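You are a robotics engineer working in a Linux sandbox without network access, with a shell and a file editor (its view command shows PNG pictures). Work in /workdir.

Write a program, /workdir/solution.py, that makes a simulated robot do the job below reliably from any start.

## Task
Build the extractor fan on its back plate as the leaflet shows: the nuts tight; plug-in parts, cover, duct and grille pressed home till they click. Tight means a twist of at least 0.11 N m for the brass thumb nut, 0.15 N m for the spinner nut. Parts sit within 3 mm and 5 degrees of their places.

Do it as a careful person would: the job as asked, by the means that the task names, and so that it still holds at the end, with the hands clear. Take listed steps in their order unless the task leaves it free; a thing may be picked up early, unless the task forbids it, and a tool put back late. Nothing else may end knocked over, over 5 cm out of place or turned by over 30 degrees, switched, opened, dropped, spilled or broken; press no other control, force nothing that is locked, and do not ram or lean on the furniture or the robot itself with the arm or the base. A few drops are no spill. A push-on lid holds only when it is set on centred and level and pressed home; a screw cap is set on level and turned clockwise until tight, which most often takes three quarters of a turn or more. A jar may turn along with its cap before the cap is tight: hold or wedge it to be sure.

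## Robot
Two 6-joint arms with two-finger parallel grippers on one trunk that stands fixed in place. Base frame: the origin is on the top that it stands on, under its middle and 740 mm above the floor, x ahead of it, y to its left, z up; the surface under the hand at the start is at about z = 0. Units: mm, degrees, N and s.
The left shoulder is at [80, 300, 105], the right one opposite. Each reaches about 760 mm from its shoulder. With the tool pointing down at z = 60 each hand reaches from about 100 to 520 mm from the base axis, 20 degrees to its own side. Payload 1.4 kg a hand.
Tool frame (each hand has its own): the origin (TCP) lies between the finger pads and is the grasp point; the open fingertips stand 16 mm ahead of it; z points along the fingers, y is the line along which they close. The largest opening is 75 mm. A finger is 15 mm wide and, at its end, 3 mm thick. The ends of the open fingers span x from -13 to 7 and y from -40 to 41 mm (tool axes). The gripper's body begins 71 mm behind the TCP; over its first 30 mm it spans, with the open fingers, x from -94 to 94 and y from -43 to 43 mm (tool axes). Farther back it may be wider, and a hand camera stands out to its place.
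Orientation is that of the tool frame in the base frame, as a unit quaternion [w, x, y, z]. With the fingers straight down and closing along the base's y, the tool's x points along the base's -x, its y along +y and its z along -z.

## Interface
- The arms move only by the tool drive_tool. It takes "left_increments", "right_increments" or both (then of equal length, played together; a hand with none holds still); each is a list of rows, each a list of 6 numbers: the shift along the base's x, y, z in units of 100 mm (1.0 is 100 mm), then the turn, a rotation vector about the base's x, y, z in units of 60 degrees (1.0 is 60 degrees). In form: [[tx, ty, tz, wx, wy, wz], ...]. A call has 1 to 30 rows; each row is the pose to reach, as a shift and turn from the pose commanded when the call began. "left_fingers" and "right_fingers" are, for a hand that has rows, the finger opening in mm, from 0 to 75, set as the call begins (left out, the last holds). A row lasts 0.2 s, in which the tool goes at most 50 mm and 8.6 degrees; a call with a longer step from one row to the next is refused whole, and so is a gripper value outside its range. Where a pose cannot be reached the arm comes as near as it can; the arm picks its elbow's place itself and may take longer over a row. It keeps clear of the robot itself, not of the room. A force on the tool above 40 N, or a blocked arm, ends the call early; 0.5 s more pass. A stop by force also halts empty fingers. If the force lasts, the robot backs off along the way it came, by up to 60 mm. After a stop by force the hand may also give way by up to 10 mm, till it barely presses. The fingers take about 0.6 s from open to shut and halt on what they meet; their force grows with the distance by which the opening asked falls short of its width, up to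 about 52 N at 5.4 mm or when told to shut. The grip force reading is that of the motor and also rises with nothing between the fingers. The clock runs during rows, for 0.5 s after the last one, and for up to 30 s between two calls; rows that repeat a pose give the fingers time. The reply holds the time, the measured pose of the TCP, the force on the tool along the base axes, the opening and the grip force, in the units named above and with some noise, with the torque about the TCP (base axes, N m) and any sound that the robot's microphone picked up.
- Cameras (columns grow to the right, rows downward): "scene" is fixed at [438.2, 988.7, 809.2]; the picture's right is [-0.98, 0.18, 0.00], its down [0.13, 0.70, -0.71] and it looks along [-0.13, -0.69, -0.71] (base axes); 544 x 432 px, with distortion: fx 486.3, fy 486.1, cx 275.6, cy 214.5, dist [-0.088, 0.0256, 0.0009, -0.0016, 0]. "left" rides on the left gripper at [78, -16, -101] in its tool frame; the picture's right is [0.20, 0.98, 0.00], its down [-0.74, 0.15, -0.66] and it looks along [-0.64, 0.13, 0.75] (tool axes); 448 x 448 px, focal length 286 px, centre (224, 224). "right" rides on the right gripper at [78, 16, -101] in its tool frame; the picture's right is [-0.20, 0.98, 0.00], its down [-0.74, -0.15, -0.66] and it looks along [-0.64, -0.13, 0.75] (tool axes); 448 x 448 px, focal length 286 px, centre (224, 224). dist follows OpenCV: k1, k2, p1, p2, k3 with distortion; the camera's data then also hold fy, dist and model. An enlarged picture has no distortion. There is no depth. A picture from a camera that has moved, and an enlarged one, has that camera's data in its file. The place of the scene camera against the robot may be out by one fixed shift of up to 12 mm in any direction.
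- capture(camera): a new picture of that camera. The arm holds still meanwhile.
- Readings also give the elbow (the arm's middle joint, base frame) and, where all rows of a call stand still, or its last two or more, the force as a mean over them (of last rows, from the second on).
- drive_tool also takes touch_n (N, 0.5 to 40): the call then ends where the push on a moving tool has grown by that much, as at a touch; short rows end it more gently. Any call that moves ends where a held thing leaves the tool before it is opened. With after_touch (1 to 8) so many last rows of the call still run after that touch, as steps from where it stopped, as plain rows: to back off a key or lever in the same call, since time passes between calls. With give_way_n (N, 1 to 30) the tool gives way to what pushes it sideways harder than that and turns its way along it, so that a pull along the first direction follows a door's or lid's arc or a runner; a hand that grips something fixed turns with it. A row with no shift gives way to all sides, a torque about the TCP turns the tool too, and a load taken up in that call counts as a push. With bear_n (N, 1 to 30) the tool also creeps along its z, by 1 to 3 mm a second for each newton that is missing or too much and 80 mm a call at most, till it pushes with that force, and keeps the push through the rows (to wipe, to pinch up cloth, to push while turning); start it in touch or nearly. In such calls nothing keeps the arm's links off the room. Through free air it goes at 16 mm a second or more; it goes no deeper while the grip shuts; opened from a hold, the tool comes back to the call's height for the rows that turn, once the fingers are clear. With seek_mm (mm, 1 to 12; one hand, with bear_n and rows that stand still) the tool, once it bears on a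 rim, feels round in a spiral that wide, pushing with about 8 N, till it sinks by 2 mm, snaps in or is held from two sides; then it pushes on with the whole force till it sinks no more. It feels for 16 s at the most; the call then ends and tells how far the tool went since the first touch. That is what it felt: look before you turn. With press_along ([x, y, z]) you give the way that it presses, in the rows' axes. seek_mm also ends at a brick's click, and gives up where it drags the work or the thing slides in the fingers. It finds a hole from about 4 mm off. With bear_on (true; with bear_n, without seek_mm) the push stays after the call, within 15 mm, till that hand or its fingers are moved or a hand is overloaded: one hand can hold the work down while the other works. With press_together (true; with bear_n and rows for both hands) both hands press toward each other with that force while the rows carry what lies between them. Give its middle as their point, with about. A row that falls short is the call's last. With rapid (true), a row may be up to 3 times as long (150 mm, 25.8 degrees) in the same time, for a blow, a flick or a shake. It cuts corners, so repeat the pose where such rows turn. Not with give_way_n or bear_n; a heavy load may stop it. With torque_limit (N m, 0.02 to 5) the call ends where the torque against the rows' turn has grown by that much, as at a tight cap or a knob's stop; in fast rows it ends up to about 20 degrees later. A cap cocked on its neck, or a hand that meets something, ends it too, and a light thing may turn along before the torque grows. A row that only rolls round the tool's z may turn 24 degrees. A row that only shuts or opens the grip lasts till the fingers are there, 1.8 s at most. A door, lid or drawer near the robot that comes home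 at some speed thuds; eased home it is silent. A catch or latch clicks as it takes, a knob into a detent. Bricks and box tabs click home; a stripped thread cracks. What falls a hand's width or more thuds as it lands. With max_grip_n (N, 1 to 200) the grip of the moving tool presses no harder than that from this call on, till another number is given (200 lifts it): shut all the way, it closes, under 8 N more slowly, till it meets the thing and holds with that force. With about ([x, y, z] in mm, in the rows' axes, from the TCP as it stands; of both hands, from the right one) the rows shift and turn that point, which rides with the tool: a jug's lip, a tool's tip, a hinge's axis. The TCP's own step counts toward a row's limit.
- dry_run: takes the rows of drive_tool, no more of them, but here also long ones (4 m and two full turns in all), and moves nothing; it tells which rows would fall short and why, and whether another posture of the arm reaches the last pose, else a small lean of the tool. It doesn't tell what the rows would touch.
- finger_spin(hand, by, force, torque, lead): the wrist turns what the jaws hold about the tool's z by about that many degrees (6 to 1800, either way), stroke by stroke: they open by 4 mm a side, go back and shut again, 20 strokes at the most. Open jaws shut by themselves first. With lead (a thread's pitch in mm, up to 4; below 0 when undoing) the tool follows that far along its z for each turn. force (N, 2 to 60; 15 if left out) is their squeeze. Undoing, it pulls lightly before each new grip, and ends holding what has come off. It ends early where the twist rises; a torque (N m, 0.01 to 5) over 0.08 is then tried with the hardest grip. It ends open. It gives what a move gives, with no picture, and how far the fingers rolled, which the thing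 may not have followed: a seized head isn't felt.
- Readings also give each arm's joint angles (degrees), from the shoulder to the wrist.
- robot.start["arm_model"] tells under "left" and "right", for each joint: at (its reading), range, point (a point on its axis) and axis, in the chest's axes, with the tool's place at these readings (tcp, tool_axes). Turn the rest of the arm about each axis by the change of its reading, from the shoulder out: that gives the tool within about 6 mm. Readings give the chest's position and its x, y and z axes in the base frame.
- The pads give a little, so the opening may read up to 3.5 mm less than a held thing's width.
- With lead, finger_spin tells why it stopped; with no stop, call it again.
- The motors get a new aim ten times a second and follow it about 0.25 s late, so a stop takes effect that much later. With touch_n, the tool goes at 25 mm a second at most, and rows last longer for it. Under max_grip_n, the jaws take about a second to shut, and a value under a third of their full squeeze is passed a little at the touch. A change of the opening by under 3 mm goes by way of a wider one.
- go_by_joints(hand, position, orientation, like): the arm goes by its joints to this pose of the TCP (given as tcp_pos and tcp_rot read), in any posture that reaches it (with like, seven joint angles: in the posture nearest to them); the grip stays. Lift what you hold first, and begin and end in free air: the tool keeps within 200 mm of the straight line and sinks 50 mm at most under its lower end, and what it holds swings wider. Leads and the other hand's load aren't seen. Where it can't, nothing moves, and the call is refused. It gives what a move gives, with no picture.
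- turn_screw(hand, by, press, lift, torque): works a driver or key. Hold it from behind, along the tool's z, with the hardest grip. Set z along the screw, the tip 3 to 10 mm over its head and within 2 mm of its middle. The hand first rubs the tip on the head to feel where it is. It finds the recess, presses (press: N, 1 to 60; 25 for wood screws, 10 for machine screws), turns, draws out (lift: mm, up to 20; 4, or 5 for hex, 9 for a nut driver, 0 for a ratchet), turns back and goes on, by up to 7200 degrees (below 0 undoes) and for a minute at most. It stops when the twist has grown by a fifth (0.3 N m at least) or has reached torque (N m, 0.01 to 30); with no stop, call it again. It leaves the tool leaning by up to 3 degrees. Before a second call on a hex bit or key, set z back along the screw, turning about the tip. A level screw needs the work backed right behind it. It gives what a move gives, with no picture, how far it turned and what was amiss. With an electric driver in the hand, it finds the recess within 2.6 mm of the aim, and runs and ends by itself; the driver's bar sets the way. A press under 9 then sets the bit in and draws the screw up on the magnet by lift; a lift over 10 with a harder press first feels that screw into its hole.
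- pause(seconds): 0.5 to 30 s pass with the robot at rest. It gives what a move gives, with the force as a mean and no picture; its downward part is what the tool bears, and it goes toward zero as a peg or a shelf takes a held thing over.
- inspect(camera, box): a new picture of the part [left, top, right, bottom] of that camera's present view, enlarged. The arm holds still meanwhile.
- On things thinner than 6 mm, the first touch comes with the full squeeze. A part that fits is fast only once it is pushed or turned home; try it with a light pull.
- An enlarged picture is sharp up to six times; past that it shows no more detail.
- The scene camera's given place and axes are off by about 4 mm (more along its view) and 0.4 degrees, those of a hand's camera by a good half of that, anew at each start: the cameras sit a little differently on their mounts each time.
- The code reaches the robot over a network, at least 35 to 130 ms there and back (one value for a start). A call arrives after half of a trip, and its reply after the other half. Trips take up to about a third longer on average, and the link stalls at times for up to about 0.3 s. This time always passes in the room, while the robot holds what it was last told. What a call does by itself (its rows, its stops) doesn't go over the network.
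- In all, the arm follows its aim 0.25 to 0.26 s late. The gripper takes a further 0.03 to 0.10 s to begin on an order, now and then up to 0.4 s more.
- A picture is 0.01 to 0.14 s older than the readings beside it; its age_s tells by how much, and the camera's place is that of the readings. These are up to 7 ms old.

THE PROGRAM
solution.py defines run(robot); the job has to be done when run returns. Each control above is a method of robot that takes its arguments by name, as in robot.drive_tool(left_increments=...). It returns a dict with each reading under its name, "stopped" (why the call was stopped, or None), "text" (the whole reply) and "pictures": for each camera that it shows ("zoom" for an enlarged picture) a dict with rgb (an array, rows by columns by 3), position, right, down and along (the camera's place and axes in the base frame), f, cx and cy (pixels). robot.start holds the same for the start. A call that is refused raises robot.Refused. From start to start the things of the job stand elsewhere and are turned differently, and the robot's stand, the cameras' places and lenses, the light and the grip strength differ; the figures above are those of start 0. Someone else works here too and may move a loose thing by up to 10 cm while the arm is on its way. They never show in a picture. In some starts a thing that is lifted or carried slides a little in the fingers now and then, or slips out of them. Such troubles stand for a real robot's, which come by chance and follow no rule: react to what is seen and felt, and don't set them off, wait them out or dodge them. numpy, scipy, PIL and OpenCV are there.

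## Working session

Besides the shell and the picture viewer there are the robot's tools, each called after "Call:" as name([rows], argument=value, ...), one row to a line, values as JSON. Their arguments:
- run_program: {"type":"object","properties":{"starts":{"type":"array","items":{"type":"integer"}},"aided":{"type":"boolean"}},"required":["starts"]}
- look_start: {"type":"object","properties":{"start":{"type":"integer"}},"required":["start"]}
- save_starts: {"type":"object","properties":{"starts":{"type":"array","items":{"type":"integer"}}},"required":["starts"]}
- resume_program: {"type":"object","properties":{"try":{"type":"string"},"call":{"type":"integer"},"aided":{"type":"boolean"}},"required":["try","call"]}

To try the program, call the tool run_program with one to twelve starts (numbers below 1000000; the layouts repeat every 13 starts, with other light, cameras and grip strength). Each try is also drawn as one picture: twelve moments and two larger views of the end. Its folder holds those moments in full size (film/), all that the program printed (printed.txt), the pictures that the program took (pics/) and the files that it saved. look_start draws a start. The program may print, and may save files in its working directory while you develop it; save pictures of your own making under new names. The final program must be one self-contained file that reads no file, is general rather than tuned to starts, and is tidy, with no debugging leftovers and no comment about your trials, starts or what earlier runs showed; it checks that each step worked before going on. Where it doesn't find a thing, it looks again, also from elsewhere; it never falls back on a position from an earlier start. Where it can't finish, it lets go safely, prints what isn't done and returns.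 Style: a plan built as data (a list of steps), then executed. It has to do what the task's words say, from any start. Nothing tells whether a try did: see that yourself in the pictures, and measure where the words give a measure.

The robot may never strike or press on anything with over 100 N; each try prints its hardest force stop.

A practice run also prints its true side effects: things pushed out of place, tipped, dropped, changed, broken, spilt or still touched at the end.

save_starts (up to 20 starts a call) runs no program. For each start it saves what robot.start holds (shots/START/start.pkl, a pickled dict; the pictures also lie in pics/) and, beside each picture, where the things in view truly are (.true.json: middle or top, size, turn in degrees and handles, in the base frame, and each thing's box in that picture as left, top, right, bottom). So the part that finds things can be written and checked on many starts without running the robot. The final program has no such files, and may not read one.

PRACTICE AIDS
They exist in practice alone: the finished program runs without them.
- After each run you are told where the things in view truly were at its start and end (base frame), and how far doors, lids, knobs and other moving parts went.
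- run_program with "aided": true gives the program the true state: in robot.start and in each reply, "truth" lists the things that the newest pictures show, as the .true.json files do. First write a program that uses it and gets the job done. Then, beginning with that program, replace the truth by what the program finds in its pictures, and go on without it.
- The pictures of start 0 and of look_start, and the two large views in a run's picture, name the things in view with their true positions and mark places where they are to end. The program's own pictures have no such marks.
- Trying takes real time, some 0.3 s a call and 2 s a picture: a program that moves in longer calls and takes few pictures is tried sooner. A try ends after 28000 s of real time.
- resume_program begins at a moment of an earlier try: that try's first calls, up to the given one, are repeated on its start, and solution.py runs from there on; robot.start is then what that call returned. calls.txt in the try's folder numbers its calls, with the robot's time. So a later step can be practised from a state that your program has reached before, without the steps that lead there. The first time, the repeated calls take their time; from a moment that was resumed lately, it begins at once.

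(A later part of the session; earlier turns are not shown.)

Call:
run_program(starts=[66,59,61], aided=true)

```text
start 66: the program ran to its end; ended at 643 s after 407 calls; force stops 0; side effects: xf cover is still touched; picture: runs/054_start66/film.png
truly, at the start (base frame, mm): motor grommet middle [504.0, 351.0, 5.0], turned -62.0 degrees; motor grommet middle [194.0, 237.0, 5.0], turned -144.0 degrees; fan motor middle [295.0, 32.0, 39.0], turned 56.0 degrees; impeller middle [449.0, 61.0, 15.0], turned -153.0 degrees; brass thumb nut middle [140.0, 279.0, 11.0], turned 92.0 degrees; brass thumb nut middle [373.0, 493.0, 11.0], turned 84.0 degrees; brass thumb nut middle [388.0, 434.0, 11.0], turned -151.0 degrees; spinner nut middle [160.0, 39.0, 10.0], turned -143.0 degrees; motor capacitor middle [485.0, -124.0, 16.0], turned 84.0 degrees; timer module middle [346.0, 135.0, 15.0], turned -75.0 degrees; damp sensor middle [158.0, -53.0, 13.0], turned 153.0 degrees; wiring cover middle [651.0, -29.0, 21.0], turned 16.0 degrees; fan duct middle [460.0, 530.0, 46.0], turned -90.0 degrees; fan grille middle [178.0, 555.0, 12.0], turned 131.0 degrees; fan leaflet middle [718.0, 271.0, 133.0], turned -92.0 degrees
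truly, at the end (base frame, mm): motor grommet middle [504.0, 351.0, 5.0], turned -62.0 degrees; motor grommet middle [194.0, 237.0, 5.0], turned -144.0 degrees; fan motor middle [295.0, 32.0, 39.0], turned 56.0 degrees; impeller middle [449.0, 61.0, 15.0], turned -153.0 degrees; brass thumb nut middle [140.0, 279.0, 11.0], turned 92.0 degrees; spinner nut middle [160.0, 39.0, 10.0], turned -143.0 degrees; motor capacitor middle [485.0, -124.0, 16.0], turned 84.0 degrees; timer module middle [346.0, 135.0, 15.0], turned -75.0 degrees; damp sensor middle [158.0, -53.0, 13.0], turned 153.0 degrees; wiring cover middle [378.0, 225.0, 56.0], turned 90.0 degrees; fan duct middle [460.0, 530.0, 46.0], turned -90.0 degrees; fan grille middle [178.0, 555.0, 12.0], turned 131.0 degrees; fan leaflet middle [718.0, 271.0, 133.0], turned -92.0 degrees
T [ 1.1  1.1 -0.5] (3.5, 2.5, 5, 3) r OK
T [-0.1 -0.1  0.9] (3.5, 3.5, 5, 5) r OK
T [-0.6 -0.6  0.9] (3.5, 4, 3.5, 3) r OK
T [-0.2  1.4 -0.8] (3.5, 2.5, 5, 3) rSSS miss
T [-0.5  0.4 -0.4] (3.5, 3.5, 5, 5) r OK
T [1.1 0.1 0.9] (3.5, 4, 3.5, 3) r OK
T [0.8 0.4 0.3] (3.5, 2.5, 5, 3) r OK
T [-1.4 -0.1  0.6] (3.5, 3.5, 5, 5) rrS OK
T [-0.9  0.1  0.7] (3.5, 4, 3.5, 3) rS OK
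T [-0.9  1.3  0.7] (3.5, 2.5, 5, 3) rSSS miss
T [ 0.9 -0.2 -0.2] (3.5, 3.5, 5, 5) rrS OK
T [1.  1.1 0. ] (3.5, 4, 3.5, 3) r OK

start 59: the program ran to its end; ended at 544 s after 341 calls; force stops 0; side effects: xf cover is still touched; picture: runs/054_start59/film.png
truly, at the start (base frame, mm): motor grommet middle [391.0, 259.0, 5.0], turned 9.0 degrees; motor grommet middle [259.0, 128.0, 5.0], turned 92.0 degrees; motor grommet middle [251.0, 230.0, 5.0], turned -171.0 degrees; fan motor middle [499.0, -43.0, 39.0], turned 46.0 degrees; impeller middle [346.0, -138.0, 15.0], turned 52.0 degrees; brass thumb nut middle [111.0, -29.0, 11.0], turned -100.0 degrees; brass thumb nut middle [305.0, 258.0, 11.0], turned 157.0 degrees; brass thumb nut middle [189.0, 132.0, 11.0], turned 165.0 degrees; spinner nut middle [217.0, 2.0, 10.0], turned 110.0 degrees; motor capacitor middle [149.0, -117.0, 16.0], turned -101.0 degrees; timer module middle [16.0, -136.0, 15.0], turned 108.0 degrees; damp sensor middle [312.0, -309.0, 13.0], turned 175.0 degrees; wiring cover middle [240.0, -68.0, 21.0], turned 133.0 degrees; fan duct middle [665.0, 217.0, 46.0], turned 163.0 degrees; fan grille middle [545.0, 432.0, 12.0], turned 158.0 degrees; fan leaflet middle [628.0, -166.0, 133.0], turned -139.0 degrees
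truly, at the end (base frame, mm): motor grommet middle [391.0, 259.0, 5.0], turned 9.0 degrees; motor grommet middle [259.0, 128.0, 5.0], turned 92.0 degrees; motor grommet middle [251.0, 230.0, 5.0], turned -171.0 degrees; fan motor middle [499.0, -43.0, 39.0], turned 46.0 degrees; impeller middle [346.0, -138.0, 15.0], turned 52.0 degrees; brass thumb nut middle [111.0, -29.0, 11.0], turned -100.0 degrees; brass thumb nut middle [305.0, 258.0, 11.0], turned 157.0 degrees; brass thumb nut middle [189.0, 132.0, 11.0], turned 165.0 degrees; spinner nut middle [217.0, 2.0, 10.0], turned 110.0 degrees; motor capacitor middle [149.0, -117.0, 16.0], turned -101.0 degrees; timer module middle [16.0, -136.0, 15.0], turned 108.0 degrees; damp sensor middle [312.0, -309.0, 13.0], turned 175.0 degrees; wiring cover middle [356.0, 31.0, 55.0], turned -135.0 degrees; fan duct middle [665.0, 217.0, 46.0], turned 163.0 degrees; fan grille middle [545.0, 432.0, 12.0], turned 158.0 degrees; fan leaflet middle [628.0, -166.0, 133.0], turned -139.0 degrees
T [0.6 0.8 0.2] (3.5, 2.5, 5, 3) rrrr miss
T [1.3 1.3 0.5] (3.5, 3.5, 5, 5) r OK
T [0.8 0.7 0.3] (3.5, 4, 3.5, 3) r OK
T [ 1.5 -0.4  0.4] (3.5, 2.5, 5, 3) r OK
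T [ 0.5 -0.8 -0.6] (3.5, 3.5, 5, 5) r OK
T [ 0.1 -1.4 -0.1] (3.5, 4, 3.5, 3) r OK
T [ 1.  -1.1 -0.1] (3.5, 2.5, 5, 3) rrrS miss
T [0.7 0.3 0. ] (3.5, 3.5, 5, 5) r OK
T [-0.9 -0.9  0.4] (3.5, 4, 3.5, 3) r OK
T [1.5 0.5 0.1] (3.5, 2.5, 5, 3) rrS OK
T [ 0.8 -0.7 -0.3] (3.5, 3.5, 5, 5) S OK
T [1.  1.2 0.2] (3.5, 4, 3.5, 3) rS OK

start 61: the program ran to its end; ended at 556 s after 354 calls; force stops 0; side effects: xf cover is still touched; picture: runs/054_start61/film.png
truly, at the start (base frame, mm): motor grommet middle [422.0, 301.0, 5.0], turned 180.0 degrees; motor grommet middle [533.0, 183.0, 5.0], turned 163.0 degrees; fan motor middle [347.0, 349.0, 39.0], turned 109.0 degrees; impeller middle [363.0, -139.0, 15.0], turned 71.0 degrees; brass thumb nut middle [307.0, 178.0, 11.0], turned -27.0 degrees; brass thumb nut middle [397.0, 250.0, 11.0], turned 116.0 degrees; brass thumb nut middle [217.0, -10.0, 11.0], turned -74.0 degrees; spinner nut middle [292.0, 231.0, 10.0], turned 161.0 degrees; motor capacitor middle [110.0, 120.0, 16.0], turned 104.0 degrees; timer module middle [290.0, -18.0, 15.0], turned -90.0 degrees; damp sensor middle [220.0, 163.0, 13.0], turned 15.0 degrees; wiring cover middle [140.0, -120.0, 21.0], turned -67.0 degrees; fan duct middle [712.0, 193.0, 46.0], turned -47.0 degrees; fan grille middle [492.0, 429.0, 12.0], turned -28.0 degrees; fan leaflet middle [620.0, -186.0, 133.0], turned -137.0 degrees
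truly, at the end (base frame, mm): motor grommet middle [422.0, 301.0, 5.0], turned 180.0 degrees; motor grommet middle [533.0, 183.0, 5.0], turned 163.0 degrees; fan motor middle [347.0, 349.0, 39.0], turned 109.0 degrees; impeller middle [363.0, -139.0, 15.0], turned 71.0 degrees; brass thumb nut middle [307.0, 178.0, 11.0], turned -27.0 degrees; brass thumb nut middle [397.0, 250.0, 11.0], turned 116.0 degrees; brass thumb nut middle [217.0, -10.0, 11.0], turned -74.0 degrees; spinner nut middle [292.0, 231.0, 10.0], turned 161.0 degrees; motor capacitor middle [110.0, 120.0, 16.0], turned 104.0 degrees; timer module middle [290.0, -18.0, 15.0], turned -90.0 degrees; damp sensor middle [220.0, 163.0, 13.0], turned 15.0 degrees; wiring cover middle [355.0, 32.0, 53.0], turned -135.0 degrees; fan duct middle [712.0, 193.0, 46.0], turned -47.0 degrees; fan grille middle [492.0, 429.0, 12.0], turned -28.0 degrees; fan leaflet middle [620.0, -186.0, 133.0], turned -137.0 degrees
T [-1.2  0.2 -0.2] (3.5, 2.5, 5, 3) rrS OK
T [ 1.2  0.6 -0.2] (3.5, 3.5, 5, 5) r OK
T [0.5 1.  0. ] (3.5, 4, 3.5, 3) r OK
T [1.3 1.4 0.5] (3.5, 2.5, 5, 3) r OK
T [-0.8  0.8  0.1] (3.5, 3.5, 5, 5) r OK
T [0.1 1.4 0. ] (3.5, 4, 3.5, 3) r OK
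T [-1.3 -0.8 -1. ] (3.5, 2.5, 5, 3) rrrr miss
T [-0.5  0.   0.4] (3.5, 3.5, 5, 5) rS OK
T [-0.7  0.1  0.4] (3.5, 4, 3.5, 3) r OK
T [-0.4  1.5  0.7] (3.5, 2.5, 5, 3) rSSS OK
T [1.  1.2 0.7] (3.5, 3.5, 5, 5) r OK
T [-0.8 -0.7 -0.3] (3.5, 4, 3.5, 3) r OK
```

```bash
cd /workdir && wc -l src/*.py && cat src/l_fitting.py
```

```text
   101 src/a_geometry.py
   190 src/b_solids.py
    99 src/c_models.py
   223 src/d_vision.py
   302 src/e_arm.py
    87 src/f_gauge.py
   114 src/g_room.py
   199 src/h_grips.py
   125 src/i_bench.py
   379 src/j_survey.py
   257 src/k_handling.py
   388 src/l_fitting.py
    31 src/m_plan.py
  2495 total


# ---------------------------------------------------------------------------------------------- fitting

@dataclass(eq=False)
class Step:
    """One part to fit, with its foot at a place in the plate's frame.

    It comes straight down from `start` mm over its seat, meets its guide at `entry` mm, and slides down to `rest`
    mm with a push of some N. The guide belongs to the plate, or to the fitted part `onto`. As its finish it is
    "laid" there, "pressed" till it clicks, "let go and pressed" from above, or "screwed" down a thread of some
    pitch till it holds a twist (N m). The hand leans by `tilt` degrees at the most.
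    """
    name: str
    at: tuple
    start: float
    entry: float
    finish: str
    onto: str = None
    rest: float = 0.0
    push: float = 3.0
    tilt: float = 31.0
    pitch: float = 1.0
    twist: float = 0.0

    @property
    def kind(self):
        return KINDS[self.name]

    @property
    def seat(self):
        return pose(self.at)


SCREW_TILT = -15  # A hand that leans so has its wrist over the nut, and turns it with the wrist alone.

WRIST_DRAG = 0.09  # N m that the wrist's own friction adds to a twist

LIGHT_PRESSES, HARD_PRESSES = (4, 8, 12), (17, 24)  # N

# Large parts that latch in one exact place. Once fitted they show where the plate is, much of which they hide.
LANDMARKS = ("cover", "duct")

# Where a part feels for its guide, along and across the camera's line of sight.
PROBES = ((0, 0), (0.8, 0), (-0.8, 0), (0, 0.8), (0, -0.8), (1.7, 0), (-1.7, 0))


def screw_yaw(T):
    """The turn about the vertical of a tool that leans as it does for screwing."""
    return yaw_of(T @ pose(R=turn(Y * SCREW_TILT) @ DOWN).T)


def lowest_tip(T):
    """The point of the shut fingers, in the tool's frame, that stands lowest."""
    return np.array(min(([x, 0, TIP] for x in (FINGER[0][1], 7)), key=lambda tip: T[2, :3] @ tip))


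class Fitter(Handler):
    """Brings parts home on the plate with the left hand. `work` is the plate's pose as that hand sees it just now."""

    def __init__(self, robot):
        super().__init__(robot)
        self.buttons = {}  # For each latched part that lies open: the tool's pose, on the plate, that presses it.

    @property
    def catches(self):
        """How many more catches hold than did as this attempt at a step began."""
        return self.left.catches + self.right.catches

    def stroke_range(self, step):
        """The longest range of yaw, from its counter-clockwise end, through which the hand can turn a nut."""
        grip = next(grip for grip in grips_of(step.kind) if grip.tilt == SCREW_TILT)
        space, yaws = self.space(self.left, grip.width + 9, loaded=False), np.arange(0, 360, 4)
        turns = [[self.plate @ step.seat @ standing(0, 0, yaw - screw_yaw(grip.T), height) @ grip.T
                  for height in (0, step.rest)] for yaw in yaws]
        free = [way_cost(space, poses, 2.5) < np.inf for poses in turns]
        lengths = [next(n for n in range(len(yaws)) if not free[k - n]) for k in range(len(yaws))]
        if max(lengths) < 12:
            raise Trouble(f"there is no room to turn the {step.name}")
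        first = yaws[np.argmax(lengths)]
        return first, first - 4 * (max(lengths) - 1)

    def seating(self, step):
        """A function that gives, for a grip, the least cost of fitting the part with it and the part's pose for that."""
        known = {}
        first, last = self.stroke_range(step) if step.finish == "screwed" else (0, 0)

        def cost_of(T, grip):
            key = (T[:3].round(1) + 0.0).tobytes()
            if key not in known:
                poses = [shifted(self.plate @ T, Z * h) for h in (0, step.entry, step.start)]
                known[key] = way_cost(self.space(self.left, grip.width + 8, loaded=False),
                                      poses + [backed(poses[0], grip.back)], 1.5)
            return known[key]

        @lru_cache(None)
        def best(grip):
            seats = [step.seat @ standing(0, 0, yaw) for yaw in np.arange(0, 360, step.kind.period or 12)]
            if step.finish == "screwed":
                seats = [seat for seat in seats
                         if grip.tilt == SCREW_TILT and (first - screw_yaw(seat @ grip.T)) % 360 < first - last]
            if abs(grip.tilt) > step.tilt or grip.only_to_carry:
                seats = []
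            return min(((cost_of(seat @ grip.T, grip), seat) for seat in seats), key=lambda option: option[0],
                       default=(np.inf, None))

        return best

    def fetch(self, step):
        """Gets a part into the left hand, by way of a free spot if need be. Gives the pose that it is to have."""
        self.park(self.right)
        seating = self.seating(step)

        def direct(part):
            return part.upright and self.choose_grip(self.left, part, lambda grip: seating(grip)[0])

        def handy(part):
            return direct(part) or not part.upright and any(
                self.choose_grip(arm, part, lambda grip: 0.0 if grip.ends @ part.up < 0.5 else np.inf) for arm in self.arms)

        for _ in range(6):
            parts = self.find(step.kind) or self.uncover(step.kind)
            self.park(self.right)
            for part in parts:
                grip = direct(part)
                if grip:
                    self.pick(self.left, part, grip)
                    return seating(grip)[1]
            self.bring_near(min(parts, key=lambda part: min(norm(part.centre - arm.chain.base) for arm in self.arms)), handy)
        raise Trouble(f"the left hand cannot take the {step.name}")

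    def sight(self, step, seat, doubt):
        """Fits the plate, whose place is in doubt by so many mm, to new pictures. Gives the pictures."""
        arm = self.left
        corners, entry = step.kind.model.corners, self.work @ seat @ pose(Z * step.entry)
        points = carry(entry, corners * (1, 1, 0)), carry(arm.tool @ arm.held.T if arm.held else self.work @ seat, corners)
        views = [arm.picture(), self.close_view(arm, np.vstack(points))]
        marks = [part for part in self.fitted if part.kind.name in LANDMARKS]
        bodies = [Body(PLATE, self.work)] + [part.body(self.work) for part in marks]
        others = self.hiding() + [part.body(self.work, True) for part in self.fitted if part not in marks]
        found = fit(views, arm.camera, bodies, others, entry, doubt * np.repeat([1, 0.2], 3), [2 * doubt, 1.5, 1.2, 0.8])
        if found.match < 0.65:
            slid = slid_across(views[0], arm.camera, bodies[0], bodies[1:] + others, bodies[0].middle, 15)
            again = fit(views, arm.camera, bodies, others, entry, np.repeat([6, 1], 3), [7, 5, 3, 2, 1.2, 0.8],
                        twist_of(inverse(entry) @ slid @ entry))
            found = again if again.match > found.match + 0.03 else found
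        if found.match < 0.5:
            raise Trouble("the back plate cannot be made out")
        self.work = found.move @ self.work
        if arm.held:
            assembly = [Body(PLATE, self.work)] + [part.body(self.work) for part in self.fitted]
            if self.watch_held(arm, views[1], assembly) < POOR / 2:
                raise Trouble(f"the {step.name} cannot be made out in the fingers")
            if norm(turn_of(arm.hold.T @ arm.held.T)[:2]) > 15:
                raise Trouble(f"the {step.name} has swung between the fingers")
        return views

    def hiding(self):
        arm = self.left
        return [self.hand(arm)] + [part.body(unsure=True) for part in self.loose] + ([arm.held.body(arm.tool, True)] if arm.held else [])

    def fit_fitted(self, part, views, doubt):
        """Fits a part on the plate to some pictures. Gives its pose in the plate's frame, and the fit."""
        rest = [Body(PLATE, self.work)] + [other.body(self.work) for other in self.fitted if other is not part]
        found = fit(views, self.left.camera, [part.body(self.work)], self.hiding() + rest, self.work @ part.T, doubt, [2, 1.2, 0.8])
        return inverse(self.work) @ found.move @ self.work @ part.T, found

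    def over(self, seat, height):
        """The tool's pose at which the held part stands at a height over a seat; a round part may keep its turn."""
        held, seat = self.left.held, self.work @ seat
        yaw = 0 if held.kind.period else yaw_of(inverse(seat) @ self.left.tool @ held.T)
        return seat @ standing(0, 0, yaw, height) @ inverse(held.T)

    def height(self, seat):
        return (inverse(self.work @ seat) @ self.left.tool @ self.left.held.T)[2, 3]

    def bear(self, goal, force, point):
        """Takes the tool toward a pose while a point of it pushes down with a force."""
        arm = self.left
        q = arm.chain.solve(goal, -1.0)
        if q is None:
            raise Trouble("the left arm cannot reach")
        self.check_move(arm, arm.push(q, -force * Z, point, 4 + int(norm(gap(arm.tool, goal)[:3]) / 4)))

    def bear_down(self, seat, height, force):
        """Pushes the held part toward a height over its seat."""
        self.bear(self.over(seat, height), force, self.left.held.T[:3, 3])

    def approach(self, step, seat):
        """Brings the held part close over its guide. Gives its seat, which follows the part that it goes onto."""
        arm, self.work = self.left, self.plate
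        self.travel(arm, arm.chain.solve(shifted(self.plate @ seat, Z * step.start) @ inverse(arm.held.T), 0.5))
        views = self.sight(step, seat, 2.0)
        for guide in (part for part in self.fitted if part.kind.name == step.onto):
            T, found = self.fit_fitted(guide, views, [0.7, 0.7, 0.1, 0.1, 0.1, 1.0])
            if found.match > 0.5 and found.count > 60:
                guide.T = T
            seat = shifted(seat, (guide.T[:3, 3] - seat[:3, 3]) * (1, 1, 0))
        if step.start > step.entry + 20:
            self.slide(arm, self.over(seat, step.entry + 14), 10.0)
            self.sight(step, seat, 1.5)
        return seat

    def sink(self, step, seat):
        """Pushes the held part down from the mouth of its guide. Gives whether it went as far as it should."""
        if step.finish == "pressed":
            for force in LIGHT_PRESSES:
                self.bear_down(seat, 0, force)
                if self.catches > 0:
                    return True
            self.left.relax()
            self.sight(step, seat, 0.8)
            return self.height(seat) < step.entry / 2 - 0.5
        for height in sorted({max(step.entry - 8, step.rest), step.rest}, reverse=True):
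            self.bear_down(seat, height, step.push)
            if self.height(seat) > height + 1 + step.entry / 5:
                return False
        return True

    def insert(self, step, seat):
        """Sets the held part into its guide and pushes it down; where it stands on the rim, it tries a little aside."""
        arm = self.left
        sight = unit(carry(inverse(self.work), arm.camera[:3, 3]) * (1, 1, 0) - seat[:3, 3] * (1, 1, 0))
        for along, across in PROBES:
            aim = shifted(seat, along * sight + across * np.cross(Z, sight))
            self.slide(arm, self.over(aim, step.entry + 5), 8.0)
            for _ in range(2):
                self.sight(step, seat, 0.8)
                shoulder = arm.trim(self.over(aim, step.entry), arm.held.T[:3, 3], 0.25, above=4.0)
            if norm((inverse(self.work @ aim) @ arm.tool @ arm.held.T)[:2, 3]) > 3:
                continue
            arm.lower(shoulder + 1.3 * (step.push > 0))
            if self.sink(step, seat):
                return
            arm.relax()
        raise Trouble(f"the {step.name} does not go in")

    def screw(self, step, seat):
        """Turns the held nut down by long strokes, gripped too lightly to do harm, and tightens it by short, firm ones."""
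        arm, grip, axis = self.left, self.left.hold, self.work @ pose(seat[:3, 3])
        opening, (first, last) = grip.width + 9, self.stroke_range(step)
        arm.held = None

        def yaw():
            return first + 30 - (first + 30 - screw_yaw(inverse(axis) @ arm.tool)) % 360

        def stroke(end, spin, fingers, wait=4, **options):
            """Turns the hand about the nut. Gives how far it turned clockwise, and the twist that it ended with."""
            start, height = yaw(), max(0, step.rest - step.pitch * turned / 360)
            path = [arm.chain.solve(axis @ standing(0, 0, angle - screw_yaw(grip.T), height) @ grip.T, -1.0)
                    for angle in np.linspace(start, end, int(abs(end - start) / 4) + 2)]
            if any(q is None for q in path):
                self.let_go(arm, opening)
                raise Trouble(f"the hand cannot turn the {step.name}")
            path = [q + arm.strain(-1.5 * Z * (fingers == 0), np.zeros(3), q) for q in path]
            rows = arm.rows_along(path, 50, spin)
            if arm.drive(path[:1] * wait + rows + rows[-1:] * 2, fingers, **options):
                arm.grip(opening)
                arm.anchor()
            return start - yaw(), arm.reply["left_moment"][2] - WRIST_DRAG

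        turned, due, misses, twists = 0, 360 * step.rest / step.pitch - 15, 0, []
        while turned < 720 * step.rest / step.pitch and misses < 3:
            if turned < due - 10:
                by, twist = stroke(max(last, yaw() - due + turned), 7.4, 0, max_grip_n=3800 * step.twist / grip.width)
                due, twists = turned if twist > 0.7 * step.twist else due, []
            else:
                by, twist = stroke(yaw() - (5 if twists and twists[-1] > step.twist else 10), 3, 0, 0 if twists else 6, max_grip_n=200)
                twists.append(twist)
            turned += by
            held = abs(arm.opening - grip.width) < 5
            if held and twists and (twist > 2 * step.twist or len(twists) > 4 and min(twists[-5:]) > 1.3 * step.twist):
                return
            if len(twists) > 7 and max(twists[-4:]) < 0.6 * step.twist:
                due = turned + 180
            if not held:
                due, misses = turned, misses + 1
            if not held or yaw() < last + (10 if twists else 40):
                stroke(first, 11, opening, rapid=True)
                twists = []
        self.let_go(arm, opening)
        raise Trouble(f"the {step.name} does not get tight")

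    def press_on(self, button, wanted):
        """Presses with the fingertips, harder till so many catches have taken."""
        arm, above, touching = self.left, self.left.tool, self.work @ button
        arm.grip(2)
        self.slide(arm, shifted(touching, 6 * Z), 6.0)
        for force in LIGHT_PRESSES + HARD_PRESSES:
            if force in LIGHT_PRESSES or self.catches < wanted:
                self.bear(touching, force, lowest_tip(touching))
        arm.relax()
        self.slide(arm, above, 8.0)

    def secure(self):
        """Presses the latched parts home again if a catch has been heard to let go."""
        for step, button in self.buttons.items():
            poses = [shifted(self.plate @ button, height * Z) for height in (25, 6)]
            if self.catches < 0 and way_cost(self.space(self.left, 2), poses, 2.0) < np.inf:
                self.work = self.plate
                self.travel(self.left, self.left.chain.solve(poses[0]), 2)
                self.sight(step, step.seat, 2.0)
                self.press_on(button, -1)
        if self.catches < 0:
            print("A catch has let go, and has not taken again.")
        self.left.catches = self.right.catches = 0

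    def latch(self, step, seat, held, held_at):
        """Makes sure that a part that has just been let go has clicked home; else it is taken out again."""
        grip = inverse(self.work) @ held_at
        top = carry(grip, PINCH) * (1, 1, 0) + carry(seat, step.kind.model.high) * Z
        button = shifted(grip, top - carry(grip, lowest_tip(grip)))
        if self.catches < 1:
            self.press_on(button, 1)
        if self.catches < 1:
            self.take_back(held, held_at)
            if step.kind in self.fallen:
                self.fallen[step.kind] = -Z
            raise Trouble(f"the {step.name} does not click home")
        self.left.catches -= 1
        self.fitted.append(Part(step.kind, seat))
        self.buttons = {other: T for other, T in self.buttons.items()
                        if step.kind.model.distance(carry(inverse(seat) @ T, lowest_tip(T))) > 3} | {step: button}

    def take_back(self, held, held_at):
        """Grips a part again that has just been let go."""
        arm = self.left
        arm.grip(arm.hold.width + 9)
        self.slide(arm, held_at, 8.0)
        arm.grip(0, 5)
        arm.held = held

    def confirm(self, step, part):
        """Looks, from elsewhere too if need be, whether a part that has been let go sits in its place."""
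        arm, others = self.left, None
        self.fitted.append(part)
        for _ in range(4):
            with suppress(Trouble):
                if others:
                    self.travel(arm, others.pop(len(others) // 2))
                T, found = self.fit_fitted(part, self.sight(step, part.T, 1.5), [1, 1, 1, 0.5, 0.5, 3])
                if found.count > 30 and found.match > POOR and norm(T[:3, 3] - part.T[:3, 3]) < 3:
                    return
            others = others or self.viewpoints(arm, part.body(self.work).middle)
        self.fitted.remove(part)
        self.unseen = np.maximum(self.unseen, 3 * around(self.plate[:3, 3], 150))
        raise Trouble(f"the {step.name} is not in its place")

    def install(self, step):
        """Carries out a step of the plan."""
        arm = self.left
        self.secure()
        seat = self.approach(step, self.fetch(step))
        self.insert(step, seat)
        held, held_at = arm.held, arm.tool
        if step.finish == "screwed":
            self.screw(step, seat)
        self.let_go(arm, arm.hold.width + 9)
        if step.finish.endswith("pressed"):
            self.latch(step, seat, held, held_at)
        else:
            yaw = yaw_of(inverse(self.work @ seat) @ held_at @ held.T)
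            self.confirm(step, Part(step.kind, seat @ standing(0, 0, yaw)))

    def empty_hands(self):
        """Gets both hands clear, and puts down what they hold."""
        for arm in self.arms:
            self.back_off(arm)
            if arm.held:
                self.put_down(arm)

    def persist(self, action, *arguments):
        """Carries out an action; after a mishap it starts afresh."""
        for _ in range(12):
            try:
                self.empty_hands()
                return action(*arguments)
            except (Trouble, self.robot.Refused) as trouble:
                print(f"Trying again: {trouble}.")
        raise Stuck("there have been too many mishaps")

    def withdraw(self):
        """Puts down what is held, and takes the hands away from the work."""
        for action in (self.empty_hands, self.empty_hands, lambda: self.park(self.left), lambda: self.park(self.right)):
            try:
                action()
            except (Trouble, self.robot.Refused) as trouble:
                print(trouble)
```

```bash
cd /workdir && cat src/m_plan.py && cat dev/exp_rub.py
```

```text
# ---------------------------------------------------------------------------------------------- the job

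PLAN = [
    *(Step("grommet", stud + DECK * Z, 35, 25, "laid") for stud in STUDS),
    Step("motor", (0, 0, DECK + 2), 33, 15, "laid"),
    *(Step("thumb nut", stud + (DECK + 13) * Z, 24, 12, "screwed", rest=6, pitch=1.0, twist=0.11) for stud in STUDS),
    Step("damp sensor", (SOCKET_X, -40, DECK), 18, 6.3, "pressed", tilt=15),
    Step("timer", (SOCKET_X, 0, DECK), 18, 6.3, "pressed", tilt=15),
    Step("capacitor", (SOCKET_X, 40, DECK), 18, 6.3, "pressed", tilt=15),
    Step("cover", (SOCKET_X, 0, DECK), 42, 4.6, "pressed", tilt=15),
    Step("impeller", (0, 0, DECK + 38), 51, 42, "laid", onto="motor"),
    Step("spinner nut", (0, 0, DECK + 68), 21, 12, "screwed", onto="motor", rest=7.5, pitch=1.25, twist=0.15),
    Step("duct", (0, 0, DECK), 96, 6, "pressed"),
    Step("grille", (0, 0, DECK + 84.2), 45, 7.8, "let go and pressed", rest=3.5, push=0),
]


def run(robot):
    fitter, left_to_do = Fitter(robot), list(PLAN)
    try:
        fitter.draw_in()
        fitter.persist(fitter.survey)
        while left_to_do:
            fitter.persist(fitter.install, left_to_do[0])
            print("Fitted:", left_to_do.pop(0).name)
        fitter.persist(fitter.secure)
    except (Stuck, Trouble, robot.Refused) as trouble:
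        print(f"Stopped: {trouble}. Not done: {', '.join(step.name for step in left_to_do)}.")
    fitter.withdraw()
"""Cover insertion with deliberate offsets, with a rubbing search."""
import sys; sys.path.insert(0,'/workdir/dev')
from wrap import *
def rub(b,step,seat,radius,swing,force,shove,n=29):
    arm=b.left; point=arm.held.T[:3,3]
    rim=carry(inverse(b.work@seat)@arm.tool@arm.held.T,step.kind.model.corners*(1,1,0)); low=rim[rim[:,2].argmin()]
    hooked=low[2]<step.entry-1.5
    push=-force*Z+shove*hooked*(b.work@seat)[:3,:3]@unit((rim.mean(0)-low)*(1,1,0))
    a=np.linspace(0,540,n+1); ramp=np.minimum(np.minimum(a/180,(540-a)/60),1)
    path=[arm.chain.solve(b.over(seat@standing(*(radius*r*heading(t))[:2],swing*np.sin(np.radians(3.333*t))),0),-1.0) for t,r in zip(a,ramp)]
    path=np.array([q+arm.strain(push*(r,r,1),point,q) for q,r in zip(path,ramp)])
    lead=FRICTION*np.clip(np.gradient(path,axis=0)/0.02,-1,1); lead[:,1]=0
    b.check_move(arm,arm.drive(list(path+lead)))
    return 'S' if hooked else 'r'
def trial(b,step,seat,off,mode):
    arm=b.left; aim=seat@standing(*off)
    b.slide(arm,b.over(aim,step.entry+5),8.0)
    for _ in range(1):
        b.sight(step,seat,0.8); shoulder=arm.trim(b.over(aim,step.entry),arm.held.T[:3,3],0.25,above=4.0)
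    arm.lower(shoulder+1.3); arm.catches=0
    b.bear_down(aim,0,4); res=''
    for k in range(4):
        if b.catches>0: break
        b.sight(step,seat,0.8)
        res+=rub(b,step,aim,*mode)
        rel=inverse(b.work@seat)@arm.tool@arm.held.T; log('   rub',res[-1],'rel',r1(rel[:3,3]),'F',arm.reply['left_wrist_force'],'catches',b.catches)
    res+=' OK' if b.catches>0 else ' miss'
    arm.relax()
    if b.catches<1: b.sight(step,seat,0.8)
    log('TRIAL',r1(off),mode,res,'height %.1f'%b.height(seat),'slid',r1(gap(inverse(arm.hold.T),arm.held.T))); print('T',r1(off),mode,res)
    b.slide(arm,shifted(arm.tool,18*Z),6.0); b.sight(step,seat,0.8)
def near_foot(b):
    arm=b.left; kind=KINDS['grommet']
    for r in (55,63,72,85):
        T=standing(*(arm.chain.base[:2]+(r,10))); ok=[]; n=0
        for g in grips_of(kind):
            qs=[arm.chain.solve(g.on(T,g.back*s),3.0) for s in (1,0)]
            if any(q is None for q in qs) or g.tilt not in (15,31,38,44): continue
            sp=b.space(arm,g.opening,b.loose,False); c=min(sp.measure(q)[0] for q in qs)
            if c<-12 or n>25: continue
            n+=1; path=[*np.linspace(arm.q,PARKED,4),*np.linspace(PARKED,qs[0],20),qs[1]]
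            t=b.robot.dry_run(**arm.increments(path))['text']
            ok.append((g.tilt,round(yaw_of(g.on(T))),round(c),'ok' if 'fall short' not in t else t[:330]))
        for x in ok: log('FOOT',r,x)
def run(robot):
    b=Fitter(robot); b.draw_in(); b.survey(); b.park(b.right); b.park(b.left)
    if FOOT: near_foot(b)
    step=PLAN[10]; rng=np.random.default_rng(int(b.plate[1,3]*10)%1000)
    for _ in range(5):
        try: b.empty_hands(); seat=b.approach(step,b.fetch(step)); break
        except Trouble as e: log(e)
    for k in range(N):
        off=rng.uniform(-1,1,3)*(1.5,1.5,1.0)
        try: trial(b,step,seat,off,MODES[k%len(MODES)])
        except Trouble as e: log('TROUBLE',e); print(e); break
FOOT=False; N=12
MODES=[(3.5,2.5,5,3),(3.5,3.5,5,5),(3.5,4,3.5,3)]
```

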